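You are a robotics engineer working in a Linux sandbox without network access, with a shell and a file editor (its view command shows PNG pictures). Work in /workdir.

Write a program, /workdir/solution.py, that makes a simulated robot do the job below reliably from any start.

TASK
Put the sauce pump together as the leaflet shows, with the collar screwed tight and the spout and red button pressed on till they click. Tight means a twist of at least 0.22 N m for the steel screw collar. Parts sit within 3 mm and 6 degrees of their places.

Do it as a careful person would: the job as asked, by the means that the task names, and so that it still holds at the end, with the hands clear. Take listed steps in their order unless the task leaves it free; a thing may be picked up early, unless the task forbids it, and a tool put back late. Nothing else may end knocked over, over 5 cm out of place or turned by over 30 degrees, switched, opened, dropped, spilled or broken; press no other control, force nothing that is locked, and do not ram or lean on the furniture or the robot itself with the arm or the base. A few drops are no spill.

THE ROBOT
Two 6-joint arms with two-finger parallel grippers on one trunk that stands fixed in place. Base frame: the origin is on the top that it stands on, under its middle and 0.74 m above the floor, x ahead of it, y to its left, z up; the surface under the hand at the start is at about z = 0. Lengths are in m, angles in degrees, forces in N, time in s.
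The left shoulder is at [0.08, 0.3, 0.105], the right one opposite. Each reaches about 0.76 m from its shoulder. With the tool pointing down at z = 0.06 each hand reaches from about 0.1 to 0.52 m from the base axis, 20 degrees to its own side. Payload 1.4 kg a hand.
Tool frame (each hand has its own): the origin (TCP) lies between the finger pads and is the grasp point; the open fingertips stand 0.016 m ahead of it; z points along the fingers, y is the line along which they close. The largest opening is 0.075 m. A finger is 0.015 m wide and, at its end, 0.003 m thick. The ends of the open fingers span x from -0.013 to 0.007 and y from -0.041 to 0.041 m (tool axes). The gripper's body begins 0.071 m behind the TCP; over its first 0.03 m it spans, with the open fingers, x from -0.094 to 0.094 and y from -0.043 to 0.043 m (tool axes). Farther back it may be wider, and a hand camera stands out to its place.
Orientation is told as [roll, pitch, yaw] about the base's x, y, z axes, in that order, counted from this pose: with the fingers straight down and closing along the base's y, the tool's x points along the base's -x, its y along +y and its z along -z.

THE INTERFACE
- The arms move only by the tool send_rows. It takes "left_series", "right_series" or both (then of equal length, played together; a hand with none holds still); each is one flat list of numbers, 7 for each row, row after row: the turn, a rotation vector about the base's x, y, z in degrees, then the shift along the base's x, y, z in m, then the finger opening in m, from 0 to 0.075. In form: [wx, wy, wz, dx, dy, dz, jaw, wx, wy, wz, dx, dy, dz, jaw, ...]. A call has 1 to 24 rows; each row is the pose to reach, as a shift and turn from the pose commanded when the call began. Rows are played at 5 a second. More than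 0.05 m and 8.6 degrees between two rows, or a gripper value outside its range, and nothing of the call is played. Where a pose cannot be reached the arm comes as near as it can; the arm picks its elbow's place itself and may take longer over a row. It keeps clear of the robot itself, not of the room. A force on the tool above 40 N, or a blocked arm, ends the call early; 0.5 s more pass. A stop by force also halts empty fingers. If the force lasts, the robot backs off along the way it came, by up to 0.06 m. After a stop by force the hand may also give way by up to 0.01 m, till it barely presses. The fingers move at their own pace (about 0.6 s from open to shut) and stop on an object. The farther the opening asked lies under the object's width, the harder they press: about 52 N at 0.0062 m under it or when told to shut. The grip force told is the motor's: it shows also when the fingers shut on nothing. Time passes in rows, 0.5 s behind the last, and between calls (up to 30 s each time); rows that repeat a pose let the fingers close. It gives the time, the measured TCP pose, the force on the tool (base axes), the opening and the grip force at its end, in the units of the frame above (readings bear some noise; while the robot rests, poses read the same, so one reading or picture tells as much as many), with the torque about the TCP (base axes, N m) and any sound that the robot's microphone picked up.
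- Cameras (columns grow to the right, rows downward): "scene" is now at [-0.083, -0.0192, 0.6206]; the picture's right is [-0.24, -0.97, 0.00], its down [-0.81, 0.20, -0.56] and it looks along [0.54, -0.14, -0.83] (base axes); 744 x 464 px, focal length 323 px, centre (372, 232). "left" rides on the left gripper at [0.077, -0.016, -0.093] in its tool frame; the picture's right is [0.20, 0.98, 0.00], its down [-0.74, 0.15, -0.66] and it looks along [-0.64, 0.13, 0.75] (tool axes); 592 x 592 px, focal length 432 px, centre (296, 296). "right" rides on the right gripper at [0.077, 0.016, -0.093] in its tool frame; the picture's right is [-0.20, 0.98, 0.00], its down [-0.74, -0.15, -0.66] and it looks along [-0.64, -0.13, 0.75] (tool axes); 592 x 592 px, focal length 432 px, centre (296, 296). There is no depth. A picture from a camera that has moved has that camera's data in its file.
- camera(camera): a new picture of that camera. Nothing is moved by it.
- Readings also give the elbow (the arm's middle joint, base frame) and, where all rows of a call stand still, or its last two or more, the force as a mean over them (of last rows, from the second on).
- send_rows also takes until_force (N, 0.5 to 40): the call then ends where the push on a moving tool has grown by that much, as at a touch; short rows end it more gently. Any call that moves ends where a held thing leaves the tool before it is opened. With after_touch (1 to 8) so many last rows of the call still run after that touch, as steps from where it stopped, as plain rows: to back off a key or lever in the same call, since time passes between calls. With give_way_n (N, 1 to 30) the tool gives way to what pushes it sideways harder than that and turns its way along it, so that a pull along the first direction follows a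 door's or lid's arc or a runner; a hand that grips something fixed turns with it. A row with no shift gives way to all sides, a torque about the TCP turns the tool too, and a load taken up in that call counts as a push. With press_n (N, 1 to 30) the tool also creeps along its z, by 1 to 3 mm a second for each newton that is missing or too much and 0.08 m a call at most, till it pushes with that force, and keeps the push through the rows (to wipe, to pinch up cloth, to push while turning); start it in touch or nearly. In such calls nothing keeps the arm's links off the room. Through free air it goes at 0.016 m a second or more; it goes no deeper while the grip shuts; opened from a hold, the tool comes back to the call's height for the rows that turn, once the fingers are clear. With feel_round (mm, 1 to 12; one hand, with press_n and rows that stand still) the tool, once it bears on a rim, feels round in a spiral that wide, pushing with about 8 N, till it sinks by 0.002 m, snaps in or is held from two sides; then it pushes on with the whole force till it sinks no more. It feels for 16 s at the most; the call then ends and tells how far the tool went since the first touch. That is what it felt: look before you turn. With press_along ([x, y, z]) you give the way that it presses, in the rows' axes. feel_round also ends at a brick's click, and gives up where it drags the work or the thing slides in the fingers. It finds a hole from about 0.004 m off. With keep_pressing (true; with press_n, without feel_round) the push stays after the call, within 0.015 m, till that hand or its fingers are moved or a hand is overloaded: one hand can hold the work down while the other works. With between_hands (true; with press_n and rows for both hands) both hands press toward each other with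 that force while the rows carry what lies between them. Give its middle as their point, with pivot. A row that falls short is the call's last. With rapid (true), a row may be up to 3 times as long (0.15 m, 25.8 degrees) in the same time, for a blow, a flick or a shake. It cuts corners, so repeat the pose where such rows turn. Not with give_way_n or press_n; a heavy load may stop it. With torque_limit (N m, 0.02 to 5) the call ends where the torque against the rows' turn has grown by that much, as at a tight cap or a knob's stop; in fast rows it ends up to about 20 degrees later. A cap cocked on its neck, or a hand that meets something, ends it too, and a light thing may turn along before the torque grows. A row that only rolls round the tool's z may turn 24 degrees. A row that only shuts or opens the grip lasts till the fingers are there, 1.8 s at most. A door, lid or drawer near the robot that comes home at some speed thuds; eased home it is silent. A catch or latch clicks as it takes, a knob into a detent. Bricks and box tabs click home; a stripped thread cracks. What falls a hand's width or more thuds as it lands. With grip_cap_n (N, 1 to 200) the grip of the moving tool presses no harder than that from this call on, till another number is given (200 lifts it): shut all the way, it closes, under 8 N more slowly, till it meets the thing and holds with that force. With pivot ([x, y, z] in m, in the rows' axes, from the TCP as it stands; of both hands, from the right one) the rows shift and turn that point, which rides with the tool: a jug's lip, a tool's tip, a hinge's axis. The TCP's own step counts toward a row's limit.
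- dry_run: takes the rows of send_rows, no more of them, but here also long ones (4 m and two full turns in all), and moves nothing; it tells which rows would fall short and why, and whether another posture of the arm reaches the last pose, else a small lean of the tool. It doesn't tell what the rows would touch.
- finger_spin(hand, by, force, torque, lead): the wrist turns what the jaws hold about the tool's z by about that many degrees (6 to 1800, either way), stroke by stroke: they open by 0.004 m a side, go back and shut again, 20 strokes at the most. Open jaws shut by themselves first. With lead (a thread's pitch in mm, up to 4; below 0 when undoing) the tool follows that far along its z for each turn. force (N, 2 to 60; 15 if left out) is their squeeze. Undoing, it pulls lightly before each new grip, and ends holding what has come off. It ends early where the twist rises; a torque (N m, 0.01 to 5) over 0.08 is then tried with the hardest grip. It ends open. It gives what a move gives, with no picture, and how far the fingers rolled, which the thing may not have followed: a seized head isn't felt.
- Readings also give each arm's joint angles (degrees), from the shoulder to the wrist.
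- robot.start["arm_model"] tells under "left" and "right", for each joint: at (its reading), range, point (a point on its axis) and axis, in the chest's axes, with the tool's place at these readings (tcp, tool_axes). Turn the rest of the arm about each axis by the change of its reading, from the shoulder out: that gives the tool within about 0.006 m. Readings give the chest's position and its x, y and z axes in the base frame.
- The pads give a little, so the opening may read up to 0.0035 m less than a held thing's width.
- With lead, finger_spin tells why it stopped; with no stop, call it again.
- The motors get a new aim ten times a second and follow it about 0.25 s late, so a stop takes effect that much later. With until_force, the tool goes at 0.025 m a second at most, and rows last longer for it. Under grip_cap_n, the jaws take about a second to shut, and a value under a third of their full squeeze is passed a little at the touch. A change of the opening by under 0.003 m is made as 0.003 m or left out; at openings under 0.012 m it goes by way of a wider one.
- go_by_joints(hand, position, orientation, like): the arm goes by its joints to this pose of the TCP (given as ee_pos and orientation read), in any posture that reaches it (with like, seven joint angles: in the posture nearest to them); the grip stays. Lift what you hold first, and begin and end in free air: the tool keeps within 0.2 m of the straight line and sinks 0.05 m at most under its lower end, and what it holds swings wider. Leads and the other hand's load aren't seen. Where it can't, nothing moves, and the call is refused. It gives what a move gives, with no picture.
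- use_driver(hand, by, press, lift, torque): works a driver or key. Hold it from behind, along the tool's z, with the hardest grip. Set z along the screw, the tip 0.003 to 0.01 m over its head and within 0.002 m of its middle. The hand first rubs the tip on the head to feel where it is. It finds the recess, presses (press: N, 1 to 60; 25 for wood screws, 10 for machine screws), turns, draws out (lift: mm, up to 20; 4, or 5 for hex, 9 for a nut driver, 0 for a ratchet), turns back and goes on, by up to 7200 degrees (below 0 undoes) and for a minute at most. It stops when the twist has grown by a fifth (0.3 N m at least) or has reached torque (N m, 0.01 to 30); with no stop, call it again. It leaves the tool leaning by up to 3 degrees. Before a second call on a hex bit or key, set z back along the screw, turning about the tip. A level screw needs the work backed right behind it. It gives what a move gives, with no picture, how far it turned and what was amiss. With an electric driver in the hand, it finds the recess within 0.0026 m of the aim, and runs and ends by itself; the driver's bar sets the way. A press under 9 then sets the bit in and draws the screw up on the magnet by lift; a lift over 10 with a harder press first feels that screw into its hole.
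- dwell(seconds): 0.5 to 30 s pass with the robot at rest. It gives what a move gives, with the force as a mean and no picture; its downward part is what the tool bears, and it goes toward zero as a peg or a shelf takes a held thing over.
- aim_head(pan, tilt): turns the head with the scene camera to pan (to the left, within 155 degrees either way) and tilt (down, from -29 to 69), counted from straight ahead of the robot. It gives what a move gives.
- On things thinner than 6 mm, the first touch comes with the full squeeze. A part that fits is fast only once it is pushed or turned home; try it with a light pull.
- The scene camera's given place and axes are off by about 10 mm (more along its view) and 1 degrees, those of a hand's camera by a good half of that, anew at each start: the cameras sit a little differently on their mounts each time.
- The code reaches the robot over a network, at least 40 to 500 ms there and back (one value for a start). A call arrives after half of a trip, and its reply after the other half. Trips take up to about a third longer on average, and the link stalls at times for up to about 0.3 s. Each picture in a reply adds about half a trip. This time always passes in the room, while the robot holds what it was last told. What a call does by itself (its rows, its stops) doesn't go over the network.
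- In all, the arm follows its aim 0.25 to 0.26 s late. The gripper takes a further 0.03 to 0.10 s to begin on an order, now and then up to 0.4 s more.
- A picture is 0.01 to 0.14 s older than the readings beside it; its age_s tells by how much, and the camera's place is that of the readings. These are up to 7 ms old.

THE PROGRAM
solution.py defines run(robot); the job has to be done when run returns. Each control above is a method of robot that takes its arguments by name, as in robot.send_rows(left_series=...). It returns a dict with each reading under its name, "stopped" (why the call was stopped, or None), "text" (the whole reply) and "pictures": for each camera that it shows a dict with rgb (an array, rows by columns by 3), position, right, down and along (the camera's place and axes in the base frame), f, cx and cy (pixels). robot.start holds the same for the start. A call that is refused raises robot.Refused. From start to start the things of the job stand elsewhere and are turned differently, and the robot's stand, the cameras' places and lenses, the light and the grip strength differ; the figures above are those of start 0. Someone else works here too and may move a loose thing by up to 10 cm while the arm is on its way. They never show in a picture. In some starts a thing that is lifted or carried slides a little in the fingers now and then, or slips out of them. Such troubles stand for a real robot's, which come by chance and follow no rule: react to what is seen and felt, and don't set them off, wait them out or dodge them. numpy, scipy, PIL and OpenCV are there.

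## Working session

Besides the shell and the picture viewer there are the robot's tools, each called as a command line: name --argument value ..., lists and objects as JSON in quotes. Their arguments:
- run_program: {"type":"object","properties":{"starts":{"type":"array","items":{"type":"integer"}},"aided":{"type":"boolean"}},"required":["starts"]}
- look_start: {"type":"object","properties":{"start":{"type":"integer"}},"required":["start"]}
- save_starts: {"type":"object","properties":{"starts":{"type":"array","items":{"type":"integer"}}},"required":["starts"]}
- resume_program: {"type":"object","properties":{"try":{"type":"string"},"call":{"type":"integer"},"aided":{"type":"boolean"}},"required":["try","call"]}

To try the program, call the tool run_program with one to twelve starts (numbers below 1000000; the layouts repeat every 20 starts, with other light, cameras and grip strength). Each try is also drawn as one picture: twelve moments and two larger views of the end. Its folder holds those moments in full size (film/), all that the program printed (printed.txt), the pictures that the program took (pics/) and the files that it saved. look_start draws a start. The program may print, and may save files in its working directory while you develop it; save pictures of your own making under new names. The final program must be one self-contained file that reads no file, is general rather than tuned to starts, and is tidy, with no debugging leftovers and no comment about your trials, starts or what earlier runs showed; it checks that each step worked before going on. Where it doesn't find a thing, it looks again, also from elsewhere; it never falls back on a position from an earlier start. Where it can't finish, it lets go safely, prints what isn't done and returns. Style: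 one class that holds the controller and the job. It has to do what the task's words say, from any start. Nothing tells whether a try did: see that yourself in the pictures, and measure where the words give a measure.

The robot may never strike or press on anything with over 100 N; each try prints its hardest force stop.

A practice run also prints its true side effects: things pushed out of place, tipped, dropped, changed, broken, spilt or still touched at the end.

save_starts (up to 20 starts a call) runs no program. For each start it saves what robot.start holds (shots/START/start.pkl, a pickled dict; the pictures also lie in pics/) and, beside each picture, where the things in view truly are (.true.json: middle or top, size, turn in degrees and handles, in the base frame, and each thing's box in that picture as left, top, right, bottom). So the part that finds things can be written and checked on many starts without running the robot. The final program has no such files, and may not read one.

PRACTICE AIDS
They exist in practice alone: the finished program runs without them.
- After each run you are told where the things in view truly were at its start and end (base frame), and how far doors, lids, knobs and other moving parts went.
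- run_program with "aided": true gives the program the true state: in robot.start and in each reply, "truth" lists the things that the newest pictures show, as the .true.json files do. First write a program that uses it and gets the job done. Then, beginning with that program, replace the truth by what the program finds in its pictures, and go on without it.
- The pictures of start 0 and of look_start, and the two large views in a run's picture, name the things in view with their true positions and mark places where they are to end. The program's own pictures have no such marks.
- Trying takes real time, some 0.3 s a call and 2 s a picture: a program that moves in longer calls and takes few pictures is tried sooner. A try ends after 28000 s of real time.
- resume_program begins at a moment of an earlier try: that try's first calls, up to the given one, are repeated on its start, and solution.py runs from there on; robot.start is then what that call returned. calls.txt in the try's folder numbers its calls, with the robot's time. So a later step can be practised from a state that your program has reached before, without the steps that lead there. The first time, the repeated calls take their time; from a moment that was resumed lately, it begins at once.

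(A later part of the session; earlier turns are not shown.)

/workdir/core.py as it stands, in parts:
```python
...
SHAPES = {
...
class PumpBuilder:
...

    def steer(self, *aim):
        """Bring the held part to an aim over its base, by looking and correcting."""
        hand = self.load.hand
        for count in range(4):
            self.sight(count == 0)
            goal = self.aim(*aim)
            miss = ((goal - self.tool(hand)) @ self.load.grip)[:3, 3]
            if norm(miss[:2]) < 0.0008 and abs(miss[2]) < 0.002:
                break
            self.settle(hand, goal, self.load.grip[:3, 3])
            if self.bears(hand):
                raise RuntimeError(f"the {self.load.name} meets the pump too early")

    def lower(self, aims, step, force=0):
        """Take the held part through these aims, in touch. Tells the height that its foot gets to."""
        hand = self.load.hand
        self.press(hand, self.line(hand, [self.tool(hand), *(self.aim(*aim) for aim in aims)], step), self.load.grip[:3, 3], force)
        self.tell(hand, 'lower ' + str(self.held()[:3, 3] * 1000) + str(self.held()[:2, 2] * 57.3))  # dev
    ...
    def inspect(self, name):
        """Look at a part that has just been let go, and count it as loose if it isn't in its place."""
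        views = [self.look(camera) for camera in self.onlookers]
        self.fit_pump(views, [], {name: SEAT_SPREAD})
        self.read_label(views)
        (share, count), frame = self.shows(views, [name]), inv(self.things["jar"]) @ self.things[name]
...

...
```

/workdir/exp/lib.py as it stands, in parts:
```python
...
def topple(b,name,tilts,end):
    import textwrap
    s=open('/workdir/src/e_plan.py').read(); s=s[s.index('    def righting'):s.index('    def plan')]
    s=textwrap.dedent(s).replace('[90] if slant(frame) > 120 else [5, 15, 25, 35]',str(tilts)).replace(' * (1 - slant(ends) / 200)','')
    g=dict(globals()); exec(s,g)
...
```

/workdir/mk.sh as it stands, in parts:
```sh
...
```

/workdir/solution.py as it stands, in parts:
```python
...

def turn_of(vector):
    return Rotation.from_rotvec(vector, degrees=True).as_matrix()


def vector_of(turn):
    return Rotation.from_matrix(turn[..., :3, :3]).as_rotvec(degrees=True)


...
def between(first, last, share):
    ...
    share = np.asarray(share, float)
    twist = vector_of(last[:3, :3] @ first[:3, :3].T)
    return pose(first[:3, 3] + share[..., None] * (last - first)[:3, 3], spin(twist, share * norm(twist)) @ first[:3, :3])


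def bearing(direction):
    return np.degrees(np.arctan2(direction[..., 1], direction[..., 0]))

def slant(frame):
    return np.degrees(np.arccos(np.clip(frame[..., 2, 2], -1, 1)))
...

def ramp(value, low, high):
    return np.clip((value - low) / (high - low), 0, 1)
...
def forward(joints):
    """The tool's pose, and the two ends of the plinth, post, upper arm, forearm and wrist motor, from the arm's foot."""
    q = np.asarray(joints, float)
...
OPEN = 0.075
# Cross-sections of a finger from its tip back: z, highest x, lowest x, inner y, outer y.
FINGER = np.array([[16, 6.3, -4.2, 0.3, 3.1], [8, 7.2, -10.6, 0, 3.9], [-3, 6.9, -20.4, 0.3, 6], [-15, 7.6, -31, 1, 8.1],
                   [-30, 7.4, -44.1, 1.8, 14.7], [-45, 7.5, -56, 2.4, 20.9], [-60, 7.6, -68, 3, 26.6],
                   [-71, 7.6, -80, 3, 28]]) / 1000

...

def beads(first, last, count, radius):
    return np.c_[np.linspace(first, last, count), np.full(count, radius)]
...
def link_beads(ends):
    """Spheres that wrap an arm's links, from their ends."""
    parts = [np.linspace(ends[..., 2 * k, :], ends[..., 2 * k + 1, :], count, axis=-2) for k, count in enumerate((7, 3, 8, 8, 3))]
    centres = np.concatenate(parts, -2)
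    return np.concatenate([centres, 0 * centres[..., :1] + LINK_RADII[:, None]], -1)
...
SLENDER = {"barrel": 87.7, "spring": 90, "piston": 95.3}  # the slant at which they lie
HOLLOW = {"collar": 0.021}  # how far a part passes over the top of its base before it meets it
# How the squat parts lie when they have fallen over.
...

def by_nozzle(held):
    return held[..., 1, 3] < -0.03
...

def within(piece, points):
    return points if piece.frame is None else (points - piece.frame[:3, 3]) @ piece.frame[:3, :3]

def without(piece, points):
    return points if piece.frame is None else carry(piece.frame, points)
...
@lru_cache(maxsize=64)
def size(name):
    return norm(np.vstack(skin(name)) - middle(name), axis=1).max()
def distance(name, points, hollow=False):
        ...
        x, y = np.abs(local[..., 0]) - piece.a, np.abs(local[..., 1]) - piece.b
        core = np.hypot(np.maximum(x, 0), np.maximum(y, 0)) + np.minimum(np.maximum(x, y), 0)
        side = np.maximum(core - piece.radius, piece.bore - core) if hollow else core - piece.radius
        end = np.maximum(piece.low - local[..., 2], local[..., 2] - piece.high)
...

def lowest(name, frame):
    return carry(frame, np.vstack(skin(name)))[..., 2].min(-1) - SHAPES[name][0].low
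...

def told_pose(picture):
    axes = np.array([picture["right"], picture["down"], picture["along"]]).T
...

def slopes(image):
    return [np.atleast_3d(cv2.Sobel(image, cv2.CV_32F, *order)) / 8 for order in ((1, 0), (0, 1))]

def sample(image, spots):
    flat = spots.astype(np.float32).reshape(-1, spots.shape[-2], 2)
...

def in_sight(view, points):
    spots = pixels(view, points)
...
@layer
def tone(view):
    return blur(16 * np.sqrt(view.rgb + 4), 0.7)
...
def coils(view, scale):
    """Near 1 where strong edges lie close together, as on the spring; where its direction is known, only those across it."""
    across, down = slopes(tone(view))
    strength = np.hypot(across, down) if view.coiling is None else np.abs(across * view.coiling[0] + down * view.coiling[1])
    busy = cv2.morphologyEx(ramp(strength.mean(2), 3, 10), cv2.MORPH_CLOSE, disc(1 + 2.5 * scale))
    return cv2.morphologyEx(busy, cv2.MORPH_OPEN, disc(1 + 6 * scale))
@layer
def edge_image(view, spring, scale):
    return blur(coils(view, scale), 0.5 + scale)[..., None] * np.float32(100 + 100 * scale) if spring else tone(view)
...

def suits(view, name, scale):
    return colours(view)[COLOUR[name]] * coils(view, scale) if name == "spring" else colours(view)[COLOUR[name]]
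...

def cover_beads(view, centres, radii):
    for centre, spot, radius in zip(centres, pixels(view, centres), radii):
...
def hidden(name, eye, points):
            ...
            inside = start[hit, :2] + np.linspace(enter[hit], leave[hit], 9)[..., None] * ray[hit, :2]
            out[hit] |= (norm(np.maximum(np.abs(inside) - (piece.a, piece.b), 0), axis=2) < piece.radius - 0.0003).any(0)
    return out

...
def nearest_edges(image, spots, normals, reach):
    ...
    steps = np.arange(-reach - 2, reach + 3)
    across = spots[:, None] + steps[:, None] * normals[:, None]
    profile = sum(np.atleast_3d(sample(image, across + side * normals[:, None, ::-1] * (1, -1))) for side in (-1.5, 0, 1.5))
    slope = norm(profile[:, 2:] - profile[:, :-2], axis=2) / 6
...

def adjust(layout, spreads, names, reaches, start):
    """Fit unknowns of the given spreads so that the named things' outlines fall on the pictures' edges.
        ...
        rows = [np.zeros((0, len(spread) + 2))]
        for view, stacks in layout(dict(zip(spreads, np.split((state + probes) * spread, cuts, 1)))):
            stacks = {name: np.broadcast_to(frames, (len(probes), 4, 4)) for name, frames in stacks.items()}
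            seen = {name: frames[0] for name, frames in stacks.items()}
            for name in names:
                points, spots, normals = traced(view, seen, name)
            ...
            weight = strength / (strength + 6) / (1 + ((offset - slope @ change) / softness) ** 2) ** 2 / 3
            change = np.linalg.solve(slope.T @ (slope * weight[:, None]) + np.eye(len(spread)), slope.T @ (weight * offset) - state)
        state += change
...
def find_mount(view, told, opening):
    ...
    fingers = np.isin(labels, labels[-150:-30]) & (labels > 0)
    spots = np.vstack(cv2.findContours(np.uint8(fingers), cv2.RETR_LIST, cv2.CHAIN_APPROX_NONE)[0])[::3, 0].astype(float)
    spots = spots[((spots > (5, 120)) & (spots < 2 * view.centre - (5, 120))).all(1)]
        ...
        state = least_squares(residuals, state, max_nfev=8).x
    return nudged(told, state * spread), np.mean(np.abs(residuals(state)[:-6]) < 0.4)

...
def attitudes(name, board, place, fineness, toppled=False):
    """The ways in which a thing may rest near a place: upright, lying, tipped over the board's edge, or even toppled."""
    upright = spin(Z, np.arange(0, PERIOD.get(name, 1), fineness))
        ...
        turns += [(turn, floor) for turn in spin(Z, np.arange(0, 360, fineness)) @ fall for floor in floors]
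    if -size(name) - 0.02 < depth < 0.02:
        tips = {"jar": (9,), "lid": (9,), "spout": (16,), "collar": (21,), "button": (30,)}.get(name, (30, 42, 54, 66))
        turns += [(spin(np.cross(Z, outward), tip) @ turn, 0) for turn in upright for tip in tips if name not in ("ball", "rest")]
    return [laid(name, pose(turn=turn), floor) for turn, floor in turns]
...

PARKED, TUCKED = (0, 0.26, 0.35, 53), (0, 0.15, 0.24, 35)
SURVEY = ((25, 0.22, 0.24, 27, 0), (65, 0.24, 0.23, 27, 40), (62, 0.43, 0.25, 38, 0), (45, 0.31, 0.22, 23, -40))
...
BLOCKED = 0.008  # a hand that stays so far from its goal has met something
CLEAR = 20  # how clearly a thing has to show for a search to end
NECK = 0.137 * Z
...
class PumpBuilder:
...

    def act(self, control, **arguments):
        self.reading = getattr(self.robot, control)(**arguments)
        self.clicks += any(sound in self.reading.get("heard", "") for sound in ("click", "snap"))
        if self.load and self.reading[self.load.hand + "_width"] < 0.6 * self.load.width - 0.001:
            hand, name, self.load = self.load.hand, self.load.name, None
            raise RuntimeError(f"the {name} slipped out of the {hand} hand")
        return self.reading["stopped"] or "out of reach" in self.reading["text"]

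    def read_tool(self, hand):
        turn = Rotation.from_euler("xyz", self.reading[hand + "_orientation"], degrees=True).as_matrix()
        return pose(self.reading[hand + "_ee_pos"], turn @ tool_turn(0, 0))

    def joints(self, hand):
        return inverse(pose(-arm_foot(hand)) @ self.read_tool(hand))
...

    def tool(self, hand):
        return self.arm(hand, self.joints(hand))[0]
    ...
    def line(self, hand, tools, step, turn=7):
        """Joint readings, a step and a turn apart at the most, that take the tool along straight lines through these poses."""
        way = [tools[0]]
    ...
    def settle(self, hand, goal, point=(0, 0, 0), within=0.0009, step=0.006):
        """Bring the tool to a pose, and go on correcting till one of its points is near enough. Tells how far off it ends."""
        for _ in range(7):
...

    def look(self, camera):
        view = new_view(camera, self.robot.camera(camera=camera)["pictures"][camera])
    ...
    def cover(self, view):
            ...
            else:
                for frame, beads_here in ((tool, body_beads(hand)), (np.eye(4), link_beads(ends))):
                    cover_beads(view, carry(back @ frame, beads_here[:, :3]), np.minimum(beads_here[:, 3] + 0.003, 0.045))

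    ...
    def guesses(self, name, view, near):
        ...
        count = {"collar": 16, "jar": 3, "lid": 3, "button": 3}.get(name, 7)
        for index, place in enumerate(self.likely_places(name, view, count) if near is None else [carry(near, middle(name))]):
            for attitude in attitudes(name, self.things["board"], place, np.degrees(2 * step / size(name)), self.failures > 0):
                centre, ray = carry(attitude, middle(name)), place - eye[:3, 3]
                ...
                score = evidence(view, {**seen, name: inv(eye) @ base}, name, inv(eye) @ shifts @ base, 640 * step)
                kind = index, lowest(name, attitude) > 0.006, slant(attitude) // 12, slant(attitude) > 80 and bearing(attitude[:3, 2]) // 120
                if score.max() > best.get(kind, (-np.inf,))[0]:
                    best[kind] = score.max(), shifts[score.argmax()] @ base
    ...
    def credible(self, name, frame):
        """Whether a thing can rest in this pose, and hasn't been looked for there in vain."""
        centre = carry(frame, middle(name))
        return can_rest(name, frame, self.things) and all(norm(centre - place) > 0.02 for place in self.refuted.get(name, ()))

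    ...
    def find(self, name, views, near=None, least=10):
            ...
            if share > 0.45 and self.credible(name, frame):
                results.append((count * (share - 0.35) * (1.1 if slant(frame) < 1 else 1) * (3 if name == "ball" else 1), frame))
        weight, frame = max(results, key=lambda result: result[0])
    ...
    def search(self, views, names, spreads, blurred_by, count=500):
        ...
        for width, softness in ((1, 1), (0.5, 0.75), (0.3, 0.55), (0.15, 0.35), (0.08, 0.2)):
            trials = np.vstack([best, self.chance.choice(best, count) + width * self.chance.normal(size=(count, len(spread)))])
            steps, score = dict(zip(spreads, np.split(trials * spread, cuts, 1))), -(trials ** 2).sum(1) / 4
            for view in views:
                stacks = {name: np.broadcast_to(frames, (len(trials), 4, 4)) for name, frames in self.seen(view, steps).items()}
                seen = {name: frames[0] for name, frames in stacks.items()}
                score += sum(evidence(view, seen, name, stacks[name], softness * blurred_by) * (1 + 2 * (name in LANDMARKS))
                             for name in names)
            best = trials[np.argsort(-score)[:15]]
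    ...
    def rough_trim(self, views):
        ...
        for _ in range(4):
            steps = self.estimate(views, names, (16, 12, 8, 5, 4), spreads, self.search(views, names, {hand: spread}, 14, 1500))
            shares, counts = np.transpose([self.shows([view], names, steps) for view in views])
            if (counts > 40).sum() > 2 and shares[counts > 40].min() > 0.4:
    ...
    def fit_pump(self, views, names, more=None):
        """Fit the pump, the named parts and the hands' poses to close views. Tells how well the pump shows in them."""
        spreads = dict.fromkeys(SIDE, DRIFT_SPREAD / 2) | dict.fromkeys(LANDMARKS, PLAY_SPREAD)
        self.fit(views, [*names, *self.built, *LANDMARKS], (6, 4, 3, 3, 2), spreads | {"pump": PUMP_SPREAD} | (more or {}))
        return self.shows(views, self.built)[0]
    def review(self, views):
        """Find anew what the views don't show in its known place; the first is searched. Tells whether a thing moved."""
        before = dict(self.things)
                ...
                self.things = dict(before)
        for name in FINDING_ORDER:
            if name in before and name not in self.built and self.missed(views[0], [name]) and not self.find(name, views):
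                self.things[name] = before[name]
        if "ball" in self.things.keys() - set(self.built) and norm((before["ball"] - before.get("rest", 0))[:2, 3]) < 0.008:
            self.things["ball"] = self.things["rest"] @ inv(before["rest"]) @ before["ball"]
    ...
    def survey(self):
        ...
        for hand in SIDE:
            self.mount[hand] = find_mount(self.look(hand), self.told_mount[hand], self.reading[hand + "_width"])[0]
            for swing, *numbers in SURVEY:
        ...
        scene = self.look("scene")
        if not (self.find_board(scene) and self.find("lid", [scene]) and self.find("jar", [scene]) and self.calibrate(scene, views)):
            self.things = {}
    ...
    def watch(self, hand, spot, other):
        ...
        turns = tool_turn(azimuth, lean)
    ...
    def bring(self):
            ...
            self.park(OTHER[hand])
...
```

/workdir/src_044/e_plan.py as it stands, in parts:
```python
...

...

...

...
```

```bash
cd /workdir; export OMP_NUM_THREADS=1 OPENBLAS_NUM_THREADS=1; cp -r src src_046; python3 - <<'E'
from ed import *
# ---- geometry
sub('a','''    twist = vector_of(last[:3, :3] @ first[:3, :3].T)
    return pose(first[:3, 3] + share[..., None] * (last - first)[:3, 3], spin(twist, share * norm(twist)) @ first[:3, :3])''',
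'''    shift, twist = (last - first)[:3, 3], vector_of(last[:3, :3] @ first[:3, :3].T)
    return pose(first[:3, 3] + share[..., None] * shift, spin(twist, share * norm(twist)) @ first[:3, :3])''')
sub('a','"""The tool\'s pose, and the two ends of the plinth, post, upper arm, forearm and wrist motor, from the arm\'s foot."""',
 '"""From the arm\'s foot: the tool\'s pose, and both ends of the plinth, post, upper arm, forearm and wrist motor."""')
sub('a','''FINGER = np.array([[16, 6.3, -4.2, 0.3, 3.1], [8, 7.2, -10.6, 0, 3.9], [-3, 6.9, -20.4, 0.3, 6], [-15, 7.6, -31, 1, 8.1],
                   [-30, 7.4, -44.1, 1.8, 14.7], [-45, 7.5, -56, 2.4, 20.9], [-60, 7.6, -68, 3, 26.6],
                   [-71, 7.6, -80, 3, 28]]) / 1000''',
'''FINGER = np.array([[16, 6.3, -4.2, 0.3, 3.1], [8, 7.2, -10.6, 0, 3.9], [-3, 6.9, -20.4, 0.3, 6],
                   [-15, 7.6, -31, 1, 8.1], [-30, 7.4, -44.1, 1.8, 14.7], [-45, 7.5, -56, 2.4, 20.9],
                   [-60, 7.6, -68, 3, 26.6], [-71, 7.6, -80, 3, 28]]) / 1000''')
sub('a','# Cross-sections of a finger from its tip back: z, highest x, lowest x, inner y, outer y.','# Cross-sections of a finger from its tip back, in mm: z, highest x, lowest x, inner y, outer y.')
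sub('a','''    parts = [np.linspace(ends[..., 2 * k, :], ends[..., 2 * k + 1, :], count, axis=-2) for k, count in enumerate((7, 3, 8, 8, 3))]
    centres = np.concatenate(parts, -2)''','''    centres = np.concatenate([np.linspace(ends[..., 2 * k, :], ends[..., 2 * k + 1, :], count, axis=-2)
                              for k, count in enumerate((7, 3, 8, 8, 3))], -2)''')
def doc(f,head,text):
    import re
    ind=re.match(' *',head).group()+'    '
    sub(f,head+'\n',head+'\n'+ind+'"""'+text+'"""\n')
doc('a','def vector_of(turn):','The rotation vector of a rotation matrix or a pose.')
doc('a','def turn_of(vector):','The rotation matrix of a rotation vector.')
doc('a','def bearing(direction):',"A direction's angle about the vertical.")
doc('a','def slant(frame):',"How far a frame's z is from upright.")
doc('a','def ramp(value, low, high):','0 at low, 1 at high, and in proportion between them.')
doc('a','def beads(first, last, count, radius):','A row of spheres, each as x, y, z and radius.')
doc('a','def by_nozzle(held):',"Whether a hold on the spout is on its nozzle.")
doc('a','def within(piece, points):',"Points given in a thing's frame, in the frame of one of its pieces.")
doc('a','def without(piece, points):',"Points given in a piece's frame, in the frame of its thing.")
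doc('a','def size(name):',"The radius of a sphere round a thing's middle that holds all of it.")
doc('a','def lowest(name, frame):',"The height of the ground on which a thing would rest in this pose.")
sub('a','''        core = np.hypot(np.maximum(x, 0), np.maximum(y, 0)) + np.minimum(np.maximum(x, y), 0)
        side = np.maximum(core - piece.radius, piece.bore - core) if hollow else core - piece.radius''',
'''        across = np.hypot(np.maximum(x, 0), np.maximum(y, 0)) + np.minimum(np.maximum(x, y), 0)
        side = np.maximum(across - piece.radius, piece.bore - across) if hollow else across - piece.radius''')
# ---- vision
sub('b','"""Near 1 where strong edges lie close together, as on the spring; where its direction is known, only those across it."""',
 '"""Near 1 where strong edges lie close together, as on the spring; given its direction, only edges across it."""')
sub('b','''    strength = np.hypot(across, down) if view.coiling is None else np.abs(across * view.coiling[0] + down * view.coiling[1])
''','''    axis = view.coiling
    strength = np.hypot(across, down) if axis is None else np.abs(across * axis[0] + down * axis[1])
''')
sub('b','''            out[hit] |= (norm(np.maximum(np.abs(inside) - (piece.a, piece.b), 0), axis=2) < piece.radius - 0.0003).any(0)
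''','''            across = norm(np.maximum(np.abs(inside) - (piece.a, piece.b), 0), axis=2)
            out[hit] |= (across < piece.radius - 0.0003).any(0)
''')
sub('b','''    across = spots[:, None] + steps[:, None] * normals[:, None]
    profile = sum(np.atleast_3d(sample(image, across + side * normals[:, None, ::-1] * (1, -1))) for side in (-1.5, 0, 1.5))''',
'''    across, along = spots[:, None] + steps[:, None] * normals[:, None], normals[:, None, ::-1] * (1, -1)
    profile = sum(np.atleast_3d(sample(image, across + side * along)) for side in (-1.5, 0, 1.5))''')
sub('b','''            change = np.linalg.solve(slope.T @ (slope * weight[:, None]) + np.eye(len(spread)), slope.T @ (weight * offset) - state)''',
'''            firmness = slope.T @ (slope * weight[:, None]) + np.eye(len(spread))
            change = np.linalg.solve(firmness, slope.T @ (weight * offset) - state)''')
sub('b','''    spots = np.vstack(cv2.findContours(np.uint8(fingers), cv2.RETR_LIST, cv2.CHAIN_APPROX_NONE)[0])[::3, 0].astype(float)''',
'''    contours = cv2.findContours(np.uint8(fingers), cv2.RETR_LIST, cv2.CHAIN_APPROX_NONE)[0]
    spots = np.vstack(contours)[::3, 0].astype(float)''')
sub('b','''    return nudged(told, state * spread), np.mean(np.abs(residuals(state)[:-6]) < 0.4)''','''    return nudged(told, state * spread)''')
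sub('f','''self.reading[hand + "_width"])[0]''','''self.reading[hand + "_width"])''')
sub('b','"""The ways in which a thing may rest near a place: upright, lying, tipped over the board\'s edge, or even toppled."""',
 '"""How a thing may rest near a place: upright, lying, tipped over the board\'s edge, or even toppled."""')
sub('b','''    if -size(name) - 0.02 < depth < 0.02:
        tips = {"jar": (9,), "lid": (9,), "spout": (16,), "collar": (21,), "button": (30,)}.get(name, (30, 42, 54, 66))
        turns += [(spin(np.cross(Z, outward), tip) @ turn, 0) for turn in upright for tip in tips if name not in ("ball", "rest")]''',
'''    if -size(name) - 0.02 < depth < 0.02:
        turns += [(spin(np.cross(Z, outward), tip) @ turn, 0) for turn in upright for tip in ASTRIDE.get(name, ())]''')
sub('a','''HOLLOW = {''','''# The slants at which the parts rest with one side on the board and the other on the table.
ASTRIDE = {"jar": (9,), "lid": (9,), "spout": (16,), "collar": (21,), "button": (30,),
           **dict.fromkeys(SLENDER, (30, 42, 54, 66))}
HOLLOW = {''')
doc('b','def told_pose(picture):',"The camera's pose as the robot tells it.")
doc('b','def slopes(image):',"An image's slopes to the right and downward.")
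doc('b','def sample(image, spots):',"An image's values at these spots, between its pixels.")
doc('b','def in_sight(view, points):',"Which points, given in the camera's frame, lie in the picture and not behind an arm.")
doc('b','def tone(view):',"The picture on a scale on which dark and light parts have about the same grain.")
doc('b','def edge_image(view, spring, scale):',"The image in which a thing's outline is looked for.")
doc('b','def suits(view, name, scale):',"How well each pixel suits a thing, from 0 to 1.")
doc('b','def cover_beads(view, centres, radii):',"Note that these spheres, given in the camera's frame, hide what is behind them.")
# ---- motion
sub('c','"""Joint readings, a step and a turn apart at the most, that take the tool along straight lines through these poses."""',
 '"""Joint readings, a step and a turn apart at the most, that take the tool straight through these poses."""')
sub('c','"""Bring the tool to a pose, and go on correcting till one of its points is near enough. Tells how far off it ends."""',
 '"""Bring the tool to a pose, and correct till one of its points is near enough. Tells how far off it ends."""')
meth('c','act','''
    def act(self, control, **arguments):
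        """Use one of the robot's controls, listening for clicks and minding the load. Tells whether it ended early."""
        self.reading = getattr(self.robot, control)(**arguments)
        stopped = self.reading["stopped"] or ""
        self.clicks += any(sound in self.reading.get("heard", "") for sound in ("click", "snap"))
        if self.load:
            hand, name = self.load.hand, self.load.name
            if "left the tool" in stopped or self.reading[hand + "_width"] < 0.6 * self.load.width - 0.001:
                self.load = None
                raise RuntimeError(f"the {name} slipped out of the {hand} hand")
        return bool(stopped) or "out of reach" in self.reading["text"]
''')
doc('c','    def read_tool(self, hand):',"The tool's pose as the robot reads it.")
doc('c','    def joints(self, hand):',"The arm's joint readings.")
doc('c','    def tool(self, hand):',"The tool's true pose.")
# ---- seeing
doc('d','    def look(self, camera):',"Take a picture, and keep with it how the arms stand.")
sub('d','''                for frame, beads_here in ((tool, body_beads(hand)), (np.eye(4), link_beads(ends))):
                    cover_beads(view, carry(back @ frame, beads_here[:, :3]), np.minimum(beads_here[:, 3] + 0.003, 0.045))''',
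'''                for frame, spheres in ((tool, body_beads(hand)), (np.eye(4), link_beads(ends))):
                    cover_beads(view, carry(back @ frame, spheres[:, :3]), np.minimum(spheres[:, 3] + 0.003, 0.045))''')
sub('d','''        for index, place in enumerate(self.likely_places(name, view, count) if near is None else [carry(near, middle(name))]):
            for attitude in attitudes(name, self.things["board"], place, np.degrees(2 * step / size(name)), self.failures > 0):''',
'''        places = self.likely_places(name, view, count) if near is None else [carry(near, middle(name))]
        fineness = np.degrees(2 * step / size(name))
        for index, place in enumerate(places):
            for attitude in attitudes(name, self.things["board"], place, fineness, self.failures > 0):''')
sub('d','''                kind = index, lowest(name, attitude) > 0.006, slant(attitude) // 12, slant(attitude) > 80 and bearing(attitude[:3, 2]) // 120
''','''                way = bearing(attitude[:3, 2]) // 120 if slant(attitude) > 80 else 0
                kind = index, lowest(name, attitude) > BOARD_TOP / 2, slant(attitude) // 12, way
''')
sub('d','''        centre = carry(frame, middle(name))
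        return can_rest(name, frame, self.things) and all(norm(centre - place) > 0.02 for place in self.refuted.get(name, ()))''',
'''        centre, in_vain = carry(frame, middle(name)), self.refuted.get(name, ())
        return can_rest(name, frame, self.things) and all(norm(centre - place) > 0.02 for place in in_vain)''')
sub('d','''                results.append((count * (share - 0.35) * (1.1 if slant(frame) < 1 else 1) * (3 if name == "ball" else 1), frame))''',
'''                favour = (1.1 if slant(frame) < 1 else 1) * (3 if name == "ball" else 1)
                results.append((count * (share - 0.35) * favour, frame))''')
sub('d','''            trials = np.vstack([best, self.chance.choice(best, count) + width * self.chance.normal(size=(count, len(spread)))])
''','''            offspring = self.chance.choice(best, count) + width * self.chance.normal(size=(count, len(spread)))
            trials = np.vstack([best, offspring])
''')
sub('d','''                stacks = {name: np.broadcast_to(frames, (len(trials), 4, 4)) for name, frames in self.seen(view, steps).items()}
                seen = {name: frames[0] for name, frames in stacks.items()}
                score += sum(evidence(view, seen, name, stacks[name], softness * blurred_by) * (1 + 2 * (name in LANDMARKS))
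                             for name in names)''','''                stacks, seen = stacked(self.seen(view, steps), len(trials))
                for name in names:
                    weight = 3 if name in LANDMARKS else 1
                    score += weight * evidence(view, seen, name, stacks[name], softness * blurred_by)''')
sub('b','''        for view, stacks in layout(dict(zip(spreads, np.split((state + probes) * spread, cuts, 1)))):
            stacks = {name: np.broadcast_to(frames, (len(probes), 4, 4)) for name, frames in stacks.items()}
            seen = {name: frames[0] for name, frames in stacks.items()}
''','''        for view, poses in layout(dict(zip(spreads, np.split((state + probes) * spread, cuts, 1)))):
            stacks, seen = stacked(poses, len(probes))
''')
sub('b','''def adjust(''','''def stacked(poses, count):
    """The things' poses as stacks with one for each of so many trials, and those of the first trial."""
    stacks = {name: np.broadcast_to(frames, (count, 4, 4)) for name, frames in poses.items()}
    return stacks, {name: frames[0] for name, frames in stacks.items()}


def adjust(''')
sub('d','''            steps = self.estimate(views, names, (16, 12, 8, 5, 4), spreads, self.search(views, names, {hand: spread}, 14, 1500))
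''','''            start = self.search(views, names, {hand: spread}, 14, 1500)
            steps = self.estimate(views, names, (16, 12, 8, 5, 4), spreads, start)
''')
sub('d','''        spreads = dict.fromkeys(SIDE, DRIFT_SPREAD / 2) | dict.fromkeys(LANDMARKS, PLAY_SPREAD)
        self.fit(views, [*names, *self.built, *LANDMARKS], (6, 4, 3, 3, 2), spreads | {"pump": PUMP_SPREAD} | (more or {}))''',
'''        spreads = dict.fromkeys(SIDE, DRIFT_SPREAD / 2) | dict.fromkeys(LANDMARKS, PLAY_SPREAD) | {"pump": PUMP_SPREAD}
        self.fit(views, [*names, *self.built, *LANDMARKS], (6, 4, 3, 3, 2), spreads | (more or {}))''')
sub('d','"""Find anew what the views don\'t show in its known place; the first is searched. Tells whether a thing moved."""',
 '"""Find anew what the first view doesn\'t show in its known place. Tells whether a thing has moved."""')
sub('d','''        for name in FINDING_ORDER:
            if name in before and name not in self.built and self.missed(views[0], [name]) and not self.find(name, views):
                self.things[name] = before[name]
        if "ball" in self.things.keys() - set(self.built) and norm((before["ball"] - before.get("rest", 0))[:2, 3]) < 0.008:''',
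'''        loose = before.keys() - set(self.built)
        for name in FINDING_ORDER:
            if name in loose and self.missed(views[0], [name]) and not self.find(name, views):
                self.things[name] = before[name]
        if {"ball", "rest"} <= loose and norm((before["ball"] - before["rest"])[:2, 3]) < 0.008:''')
# ---- planning
sub('e','''        heels = [beads((-0.048, y, -0.042), (-0.078, y, -0.064), 3, 0.013) for y in np.array([1, -1]) * (opening / 2 + 0.01)]''',
'''        out = opening / 2 + 0.01
        heels = [beads((-0.048, y, -0.042), (-0.078, y, -0.064), 3, 0.013) for y in (out, -out)]''')
sub('e','''  # with its wrist over its foot the arm swings at random''','''  # a wrist over the foot lets the arm swing round''')
sub('e','''        least, best = np.inf, None
        for rise, shares in product([*rises, np.nan_to_num(above - ends)], sorted(product((0, 0.2, 0.5, 1), repeat=2), key=sum)):''',
'''        rises.append(np.nan_to_num(above - ends))
        least, best = np.inf, None
        for rise, shares in product(rises, sorted(product((0, 0.2, 0.5, 1), repeat=2), key=sum)):''')
sub('e','''            bend = np.outer([*self.chance.integers(2, size=4), 0], self.chance.normal(size=6)) * self.chance.choice((3, 8, 20))
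            stops = np.clip(best + bend, JOINT_LOW, JOINT_HIGH)''','''            bend = np.outer([*self.chance.integers(2, size=4), 0], self.chance.normal(size=6))
            stops = np.clip(best + bend * self.chance.choice((3, 8, 20)), JOINT_LOW, JOINT_HIGH)''')
sub('e','"""Two tool poses from which to come to each of these holds on a part, along the fingers or from above, and their ease."""',
 '"""Two tool poses from which to come to each hold on a part, along the fingers or from above, and their ease."""')
sub('e','''        return SimpleNamespace(merit=merits[best] * worth, hand=hand, start=start, hold=holds(name)[0][best], stopover=stopover)''',
'''        return Plan(merits[best] * worth, hand, start, holds(name)[0][best], stopover)''')
sub('e','''            merits.append(self.best_grasp(name, self.grasps(name, things[name], dict.fromkeys(SIDE, holds(name)[1]))).merit)''',
'''            merits.append(self.best_grasp(name, self.grasps(name, things[name])).merit)''')
meth('e','grasps','''
    def grasps(self, name, frame, wishes=None):
        """The ways to take a part from this pose: hand, pose and the merit of each hold, given each hand's wishes."""
        grid, liking = holds(name)
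        return [(hand, start, self.handling(hand, name, start @ grid, wishes[hand] if wishes else liking))
                for hand, start in product(SIDE, alike(name, frame))]
''')
meth('e','best_way','''
    def best_way(self, name):
        """The best way to take a part: for its seat, or else for a stopover from which it can be taken for its seat."""
        frame, best = self.things[name], Plan()
        if name != "jar":
            seating = {hand: self.seating(hand, name) for hand in SIDE}
            best = self.best_grasp(name, self.grasps(name, frame, seating))
        if best.merit < 0.5 and name != "ball":
            taking = self.grasps(name, frame)
            enough = min(0.5, 0.69 * self.best_grasp(name, taking).merit)
            for stopover in self.stopovers(name, WORK_PLACE if name == "jar" else handy(frame)):
                if best.merit >= enough:
                    break
                tools = stopover @ holds(name)[0]
                there = [(hand, start, self.handling(hand, name, tools, merits)) for hand, start, merits in taking]
                option = self.best_grasp(name, there, DETOUR, stopover)
                if option.merit > best.merit and name == "jar":
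                    option.merit *= self.access(stopover)
                elif option.merit > best.merit:
                    onward = self.best_grasp(name, self.grasps(name, stopover, seating), DETOUR)
                    option.merit = min(option.merit, onward.merit)
                best = max(best, option, key=lambda way: way.merit)
        return best
''')
sub('e','"""The best way to take a toppled part and set it down so far turned that it drops onto its foot, or else its side."""',
 '"""The best way to take a toppled part and set it down so turned that it drops onto its foot, or its side."""')
sub('e','righting_holds(name), SimpleNamespace(merit=0)','righting_holds(name), Plan()')
sub('e','self.stopovers(name, (0.32, np.clip(frame[1, 3], -0.2, 0.2)))','self.stopovers(name, handy(frame))')
sub('e','''                    best = SimpleNamespace(merit=merits.max(), hand=hand, start=starts[taking[:, index].argmax()],
                                           hold=grid[index], stopover=ends[merits.argmax()])''',
'''                    start = starts[taking[:, index].argmax()]
                    best = Plan(merits.max(), hand, start, grid[index], ends[merits.argmax()])''')
sub('e','"""How to take a part. Where there is no good way, the hand dares nearer to its arm, which the robot guards itself."""',
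 '"""How to take a part. Failing a good way, the hand dares nearer to its own arm, which the robot guards."""')
sub('c','''PARKED, TUCKED =''','''def handy(frame):
    """A place on a thing's side of the table that the hands reach with ease."""
    return 0.32, np.clip(frame[1, 3], -0.2, 0.2)


def way_to_take(merit=0, hand=None, start=None, hold=None, stopover=None):
    """How good a way to take a part is, by which hand, from which pose, in which hold, and where it is set down."""
    return SimpleNamespace(merit=merit, hand=hand, start=start, hold=hold, stopover=stopover)


PARKED, TUCKED =''')
s=open('src/e_plan.py').read().replace('Plan(','way_to_take('); open('src/e_plan.py','w').write(s)
sub('c','''CLEAR = 20''','''DETOUR = 0.7  # what a way by a stopover is worth beside a direct one
CLEAR = 20''')
sub('e','0.69 * self.best_grasp','0.985 * DETOUR * self.best_grasp')
# ---- job
sub('f','''        if not (self.find_board(scene) and self.find("lid", [scene]) and self.find("jar", [scene]) and self.calibrate(scene, views)):''',
'''        found = self.find_board(scene) and self.find("lid", [scene]) and self.find("jar", [scene])
        if not (found and self.calibrate(scene, views)):''')
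sub('g','"""Have the idle hand look at a spot from the side, clear of the other arm at these joint readings. Tells whether it can."""',
 '"""Have the idle hand look at a spot, clear of the other arm at these joint readings. Tells whether it can."""')
sub('g','''        azimuth, lean, far = np.array(list(product(np.arange(-120, 130, 10), range(30, 80, 10), (0.24, 0.27, 0.3, 0.34)))).T
        turns = tool_turn(azimuth, lean)
        tools = pose(spot, turns) @ pose(''','''        stands = product(range(-120, 130, 10), range(30, 80, 10), (0.24, 0.27, 0.3, 0.34))
        azimuth, lean, far = np.array(list(stands)).T
        tools = pose(spot, tool_turn(azimuth, lean)) @ pose(''')
sub('g','''            tools = tools[(ease * (1 - np.nan_to_num(np.abs(self.solve(hand, tools[:, 0])[:, 4:]).sum(-1)) / 500)).argmax()]''',
'''            wrist_bend = np.nan_to_num(np.abs(self.solve(hand, tools[:, 0])[:, 4:]).sum(-1))
            tools = tools[(ease * (1 - wrist_bend / 500)).argmax()]''')
sub('g','''        self.press(hand, self.line(hand, [self.tool(hand), *(self.aim(*aim) for aim in aims)], step), self.load.grip[:3, 3], force)''',
'''        joints = self.line(hand, [self.tool(hand), *(self.aim(*aim) for aim in aims)], step)
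        self.press(hand, joints, self.load.grip[:3, 3], force)''')
sub('g','"""Start the held part into or onto its base: tipped so that one edge leads, then pushed across and set upright."""',
 '"""Start the held part into or onto its base: tipped so that one edge leads, pushed across, set upright."""')
sub('g','''touch - 0.002:  # it may be only the joints' friction that holds it back''','''touch - 0.002:  # perhaps only the joints' friction holds it back''')
sub('h','''  # it may be only the joints' friction that holds it back''','''  # perhaps only the joints' friction holds it back''')
sub('h','''        astray = share > 0.5 and (abs(frame[2, 3] - PARTS[name].seat) > 0.0028 or slant(frame) > (2.5 if name == "lid" else 6))
        if missing or astray:''','''        astray = abs(frame[2, 3] - PARTS[name].seat) > 0.0028 or slant(frame) > (2.5 if name == "lid" else 6)
        if missing or astray and share > 0.5:''')
sub('h','"""See that the seated spout points to the label\'s side; where it doesn\'t, take it like this again and turn it."""',
 '"""See that the seated spout points to the label\'s side; if it doesn\'t, take it like this again and turn it."""')
sub('h','LookupError, self.robot.Refused)','LookupError, cv2.error, self.robot.Refused)')
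E
python3 build.py; grep -n '.\{121,\}' solution.py | cut -c1-160; sed -i "s/'\[90\] if slant/'[90] if slant/" exp/lib.py; python3 -c "import solution"; wc solution.py
```

```text
1716:        tools = pose(spot, tool_turn(azimuth, lean)) @ pose(-carry(self.mount[hand], far[:, None] * unit((0, -0.25, 1))))
  2063  13471 110055 solution.py
```

```bash
cd /workdir; export OMP_NUM_THREADS=1 OPENBLAS_NUM_THREADS=1; python3 - <<'E'
from ed import *
sub('g','''        tools = pose(spot, tool_turn(azimuth, lean)) @ pose(-carry(self.mount[hand], far[:, None] * unit((0, -0.25, 1))))
''','''        ahead = carry(self.mount[hand], far[:, None] * unit((0, -0.25, 1)))
        tools = pose(spot, tool_turn(azimuth, lean)) @ pose(-ahead)
''')
E
python3 build.py; cat build.py; cat rp.py; cp runs/046_start170/solution.py /tmp/old_sol.py
```

```text
import sys,glob,re
src=''.join(open(f).read() for f in sorted(glob.glob('/workdir/src/[a-z]_*.py')))
open('/workdir/core.py','w').write(src+'\n'+open('/workdir/dev.py').read())
if len(sys.argv)>1:
    src+='\n\nimport sys; sys.path.insert(0,"/workdir")\n'+open('/workdir/dev.py').read()+'\n'+(open(sys.argv[2]).read() if len(sys.argv)>2 else '')
else:
    src=''.join(l for l in src.splitlines(True) if not l.rstrip().endswith('# dev'))
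open('/workdir/solution.py','w').write(src)
from core import *; import core; from devlog import load, rgb; import pickle, glob
from mont import mont
draw=core._draw
class Fake:
    def __init__(s,L): s.L={n:r for n,nm,kw,r in L}; s.start=L[0][3]; s.n=0
    def camera(s,camera): return {'pictures':{camera:rgb(s.L[s.n]['pictures'][camera])}}
def rundir(k): return sorted(glob.glob(f'/workdir/runs/*_start{k}'))[-1] if isinstance(k,int) else '/workdir/runs/'+k
def restore(k,tag):
    d=rundir(k); f=glob.glob(f'{d}/st_{tag}.pkl') if isinstance(tag,str) else glob.glob(f'{d}/d_{tag:03d}_*.pkl')
    st=pickle.load(open(f[0],'rb')); b=PumpBuilder.__new__(PumpBuilder); b.__dict__.update(st if isinstance(st,dict) else st[0]); b.robot=Fake(load(d)); return b
def view(b,n):
    L=b.robot.L; b.reading=next(L[k] for k in range(n,-1,-1) if 'left_ee_pos' in L.get(k,{})); b.robot.n=n
    return b.look(next(iter(L[n]['pictures'])))
def cams(b): return [(n,next(iter(r['pictures']))) for n,r in b.robot.L.items() if r['pictures'] and n]
def true(b,n): 
    L=b.robot.L; return {t['name'].split()[-1]:t for k in range(n+1) for t in L.get(k,{}).get('truth') or []}
```

```bash
cd /workdir; export OMP_NUM_THREADS=1 OPENBLAS_NUM_THREADS=1; cat > t_same.py <<'E'
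import sys,importlib.util,pickle,numpy as np,copy
from rp import *
sp=importlib.util.spec_from_file_location('old',sys.argv[1]); old=importlib.util.module_from_spec(sp); sp.loader.exec_module(old)
for k in map(int,sys.argv[2:]):
    out=[]
    for M in (old,core):
        b=restore(k,'survey'); st=b.__dict__; b=M.PumpBuilder.__new__(M.PumpBuilder); b.__dict__.update(st)
        cs=cams(b); n=[n for n,c in cs if c=='scene'][0]; hv=[n_ for n_,c in cs if c!='scene'][1:5]
        sc=view(b,n); vs=[view(b,x) for x in hv]; r=[]
        r.append(np.array(M.find_mount(view(b,cs[0][0]),b.told_mount['left'],0.075)[0] if M is old else M.find_mount(view(b,cs[0][0]),b.told_mount['left'],0.075)))
        for name in ('jar','barrel','spring','collar','spout'):
            p=b.plan(name); r.append(np.r_[p.merit,p.hold.ravel(),p.start.ravel()])
        for name in ('piston','button','barrel'):
            r.append(np.array([b.find(name,[sc,*vs])])); r.append(b.things.get(name,np.eye(4)))
        b.register(vs[0]); r.append(b.trim['left']); b.review([sc]); r.append(b.things['ball'])
        out.append(r)
    print(k,[float(np.abs(a-b).max().round(6)) for a,b in zip(*out)])
E
python3 t_same.py /tmp/old_sol.py 173 177 165
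```

```text
173 [0.0, 0.0, 0.0, 0.0, 0.0, 0.0, 0.0, 0.0, 0.0, 0.0, 0.0, 0.0, 0.0, 0.0]
177 [0.0, 0.0, 0.0, 0.0, 0.0, 0.0, 0.0, 0.0, 0.0, 0.0, 0.0, 0.0, 0.0, 0.0]
165 [0.0, 0.0, 0.0, 0.0, 0.0, 0.0, 0.0, 0.0, 0.0, 0.0, 0.0, 0.0, 0.0, 0.0]
```

```bash
cd /workdir; export OMP_NUM_THREADS=1 OPENBLAS_NUM_THREADS=1; for s in 170 171 173 176; do grep -h "MARK barrel" runs/046_start$s/dev.txt; done; sed -n 1,12p runs/046_start170/calls.txt; ls runs/046_start170/pics | head -5
```

```text
[74 140s] MARK barrel wall 298 cpu 33 mem 520
[95 202s] MARK barrel wall 646 cpu 47 mem 534
[97 165s] MARK barrel wall 296 cpu 41 mem 535
[78 153s] MARK barrel wall 449 cpu 34 mem 487
1 1.8 s send_rows
2 3.7 s send_rows
3 5.7 s send_rows
4 7.6 s send_rows
5 8.9 s aim_head
6 9.1 s camera
7 11.6 s send_rows
8 11.8 s camera
9 13.8 s send_rows
10 14.0 s camera
11 16.2 s send_rows
12 16.4 s camera
000_left.json
000_left.png
000_right.json
000_right.png
000_scene.json
```

```bash
cd /workdir; export OMP_NUM_THREADS=1 OPENBLAS_NUM_THREADS=1; cat > t9.py <<'E'
from rp import *
import re
for d in sorted(glob.glob('runs/04[56]_*')):
    f=glob.glob(d+'/d_*inspect_piston.pkl')[-1]; n=int(f.split('/d_')[1][:3])
    L=open(d+'/dev.txt').read(); seg=L[L.index('MARK barrel'):L.index('MARK ball')]; s=[l for l in seg.split('\n') if ' sight ' in l]
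    out=[]
    for dz in (0,0.016,0.054):
        b=restore(d[5:],n); vs=[view(b,n-1),view(b,n)]
        b.things['piston']=pose(dz*Z)@b.things['piston']; core.SEAT=0
        b.fit_pump(vs,[],{'piston':SEAT_SPREAD}); sh,c=b.shows(vs,['piston']); fr=inv(b.things['jar'])@b.things['piston']
        e=fr[2,3]-0.118-dz
        out.append(f"{sh:.2f} {c:.0f} {e*1000:.1f} {'FLAG' if c>30 and sh<0.3 or sh>0.5 and (abs(e)>0.0028 or slant(fr)>6) else 'ok'}")
    print(d[-3:],out,'ball',len(s),s[-1].split(' at ')[1])
E
python3 t9.py
```

```text
160 ['0.87 116 0.5 ok', '0.58 208 1.3 ok', '0.02 306 0.3 FLAG'] ball 2 [ -0.4   0.4 155.2]
161 ['0.91 116 0.5 ok', '0.50 208 0.6 ok', '0.01 305 0.4 FLAG'] ball 2 [ -0.7   1.5 155.8]
162 ['0.93 116 1.4 ok', '0.49 209 1.6 ok', '0.03 303 1.0 FLAG'] ball 2 [  1.5   1.3 154.4]
163 ['0.87 146 0.6 ok', '0.43 261 -0.4 ok', '0.01 309 0.8 FLAG'] ball 4 [  0.8  -0.9 152.9]
164 ['0.92 116 0.9 ok', '0.50 209 1.3 ok', '0.02 305 0.6 FLAG'] ball 2 [ -0.6  -0.2 154.4]
165 ['0.93 127 0.6 ok', '0.62 208 0.8 ok', '0.01 297 0.3 FLAG'] ball 3 [  0.8   0.6 155. ]
166 ['0.89 112 -0.2 ok', '0.50 258 -0.5 ok', '0.02 314 -0.3 FLAG'] ball 2 [  0.5   0.3 154.1]
167 ['0.94 154 0.6 ok', '0.40 223 0.5 ok', '0.00 361 0.6 FLAG'] ball 4 [ -0.6  -1.4 155.1]
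168 ['0.90 116 0.1 ok', '0.48 209 0.3 ok', '0.02 309 -0.7 FLAG'] ball 3 [ -0.6  -0.7 154.5]
169 ['0.88 116 0.9 ok', '0.51 262 0.3 ok', '0.01 309 -0.1 FLAG'] ball 3 [  0.2  -2.8 153.4]
170 ['0.94 116 0.6 ok', '0.55 209 1.2 ok', '0.00 304 0.5 FLAG'] ball 2 [ -0.7  -0.8 153.6]
171 ['0.93 116 0.8 ok', '0.49 209 1.3 ok', '0.01 314 0.7 FLAG'] ball 2 [  0.1   0.3 154.4]
172 ['0.88 112 0.4 ok', '0.56 207 0.8 ok', '0.01 320 0.2 FLAG'] ball 2 [ -0.9  -1.  155. ]
173 ['0.92 134 -0.8 ok', '0.54 250 -0.6 ok', '0.02 318 -1.1 FLAG'] ball 2 [  0.    1.6 155.2]
174 ['0.89 114 0.3 ok', '0.56 207 1.1 ok', '0.01 319 0.6 FLAG'] ball 3 [  1.    0.5 157.2]
175 ['0.92 116 0.3 ok', '0.40 209 0.7 ok', '0.01 309 0.1 FLAG'] ball 3 [  0.5   0.3 154.4]
176 ['0.93 116 0.3 ok', '0.51 207 0.6 ok', '0.04 303 0.2 FLAG'] ball 2 [ -0.1  -2.2 154.8]
177 ['0.88 116 0.4 ok', '0.46 207 -0.7 ok', '0.01 307 -0.1 FLAG'] ball 2 [  0.2  -0.4 154.2]
178 ['0.90 116 -0.1 ok', '0.55 209 -0.1 ok', '0.02 314 -0.2 FLAG'] ball 3 [  0.    0.5 155.5]
179 ['0.92 116 0.3 ok', '0.53 206 0.6 ok', '0.01 301 0.4 FLAG'] ball 3 [  0.8   0.3 154. ]
```

```bash
cd /workdir; export OMP_NUM_THREADS=1 OPENBLAS_NUM_THREADS=1; cat > t9.py <<'E'
from rp import *
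import re
SHAPES['piston']=(Piece(0.012, 0.0007, 0.0145), Piece(0.0059, 0.0145, 0.0955))
out=[]
for d in sorted(glob.glob('runs/04[56]_*')):
    f=glob.glob(d+'/d_*inspect_piston.pkl')[-1]; n=int(f.split('/d_')[1][:3])
    b=restore(d[5:],n); vs=[view(b,n-1),view(b,n)]
    b.fit_pump(vs,[],{'piston':SEAT_SPREAD}); sh,c=b.shows(vs,['piston']); fr=inv(b.things['jar'])@b.things['piston']
    e=fr[2,3]-0.118
    out.append(f"{sh:.2f} {e*1000:.1f} {'FLAG' if c>30 and sh<0.3 or sh>0.5 and (abs(e)>0.0028 or slant(fr)>6) else 'ok'}")
print(out)
E
python3 t9.py; for p in lid barrel piston; do echo $p; cat runs/03[789]_*/dev.txt runs/04*/dev.txt | grep "inspect $p" | awk '{print $5"/"int($6)}' | sort -n | head -12 | tr '\n' ' '; echo; done
```

```text
['0.49 1.7 ok', '0.46 0.6 ok', '0.29 2.8 FLAG', '0.42 -1.2 ok', '0.29 1.6 FLAG', '0.53 1.0 ok', '0.66 0.6 ok', '0.31 1.2 ok', '0.28 -1.0 FLAG', '0.43 -0.1 ok', '0.50 0.7 ok', '0.28 0.4 FLAG', '0.42 0.8 ok', '0.55 -1.6 ok', '0.30 1.3 ok', '0.28 0.5 FLAG', '0.46 0.2 ok', '0.25 0.2 FLAG', '0.38 -0.4 ok', '0.51 0.6 ok']
lid
0.7/603 0.71/654 0.72/430 0.72/635 0.72/653 0.72/664 0.72/699 0.73/652 0.73/663 0.74/665 0.74/749 0.75/665 
barrel
0.36/218 0.49/216 0.52/186 0.52/216 0.55/216 0.55/216 0.55/217 0.56/181 0.57/215 0.57/216 0.58/216 0.59/182 
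piston
0.38/155 0.57/116 0.62/136 0.66/116 0.83/116 0.86/112 0.86/114 0.86/116 0.87/114 0.87/116 0.87/116 0.87/146 
```

```bash
cd /workdir; export OMP_NUM_THREADS=1 OPENBLAS_NUM_THREADS=1; cat > t9.py <<'E'
from rp import *
import re,sys
if len(sys.argv)>1: SHAPES['piston']=(Piece(0.012, 0.0007, 0.0145), Piece(0.0059, 0.0145, 0.0955))
out=[]
for d in sorted(glob.glob('runs/04[56]_*' if len(sys.argv)>1 else 'runs/04[1256]_*')+([] if len(sys.argv)>1 else glob.glob('runs/03[789]_*'))):
    f=glob.glob(d+'/d_*inspect_piston.pkl')
    if not f: continue
    n=int(f[-1].split('/d_')[1][:3])
    try: b=restore(d[5:],n); vs=[view(b,n-1),view(b,n)]
    except Exception as e: continue
    b.fit_pump(vs,[],{'piston':SEAT_SPREAD}); sh,c=b.shows(vs,['piston'])
    lo=b.shows(vs,['piston'],{'piston':np.r_[-2*middle('ball'),0,0,0]})[0]
    out.append(round(float(lo-sh),2))
print(sorted(out))
E
python3 t9.py; python3 t9.py 1
```

```text
[-0.71, -0.67, -0.6, -0.58, -0.57, -0.57, -0.57, -0.57, -0.57, -0.56, -0.56, -0.56, -0.56, -0.56, -0.56, -0.55, -0.55, -0.55, -0.55, -0.55, -0.55, -0.55, -0.55, -0.54, -0.54, -0.54, -0.54, -0.54, -0.54, -0.54, -0.54, -0.53, -0.53, -0.53, -0.53, -0.53, -0.52, -0.52, -0.52, -0.52, -0.52, -0.52, -0.52, -0.52, -0.52, -0.51, -0.51, -0.5, -0.5, -0.5, -0.5, -0.49, -0.49, -0.48, -0.47, -0.45, -0.43, -0.26, -0.14]
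[-0.05, -0.0, 0.08, 0.14, 0.31, 0.38, 0.42, 0.44, 0.45, 0.46, 0.46, 0.48, 0.5, 0.52, 0.57, 0.57, 0.57, 0.58, 0.61, 0.66]
```

```bash
cd /workdir; export OMP_NUM_THREADS=1 OPENBLAS_NUM_THREADS=1; python3 - <<'E'
from ed import *
sub('h','''        """Look at a part that has just been let go, and count it as loose if it isn't in its place."""''',
'''        """Look at a part that has just been let go, and count it as loose if it isn't in its place.

        The ball and the spring end out of sight in the barrel. That both are in shows in how high the piston stands.
        """''')
sub('h','''        if missing or astray and share > 0.5:''','''        sunk = name == "piston" and self.shows(views, [name], {name: np.r_[-2 * middle("ball"), 0, 0, 0]})[0] > share + 0.1
        if missing or sunk or astray and share > 0.5:''')
sub('h','''        sunk = name == "piston" and self.shows(views, [name], {name: np.r_[-2 * middle("ball"), 0, 0, 0]})[0] > share + 0.1
''','''        without_ball = {name: np.r_[-2 * middle("ball"), 0, 0, 0]}
        sunk = name == "piston" and self.shows(views, [name], without_ball)[0] > share + 0.1
''')
meth('g','steer','''
    def steer(self, *aim):
        """Bring the held part to an aim over its base, by looking and correcting."""
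        hand, name = self.load.hand, self.load.name
        for count in range(4):
            self.sight(count == 0)
            goal = self.aim(*aim)
            miss = ((goal - self.tool(hand)) @ self.load.grip)[:3, 3]
            if norm(miss[:2]) < 0.0008 and abs(miss[2]) < 0.002:
                return
            left = self.settle(hand, goal, self.load.grip[:3, 3])
            if self.bears(hand):
                raise RuntimeError(f"the {name} meets the pump too early")
        self.say('steered', round(left * 1000, 1))  # dev
        if left > 0.004:
            raise RuntimeError(f"the {name} can't be brought over its place")
''')
E
sh mk.sh <<'E'
def run(robot): whole(robot)
E
```

```text
(no output)
```

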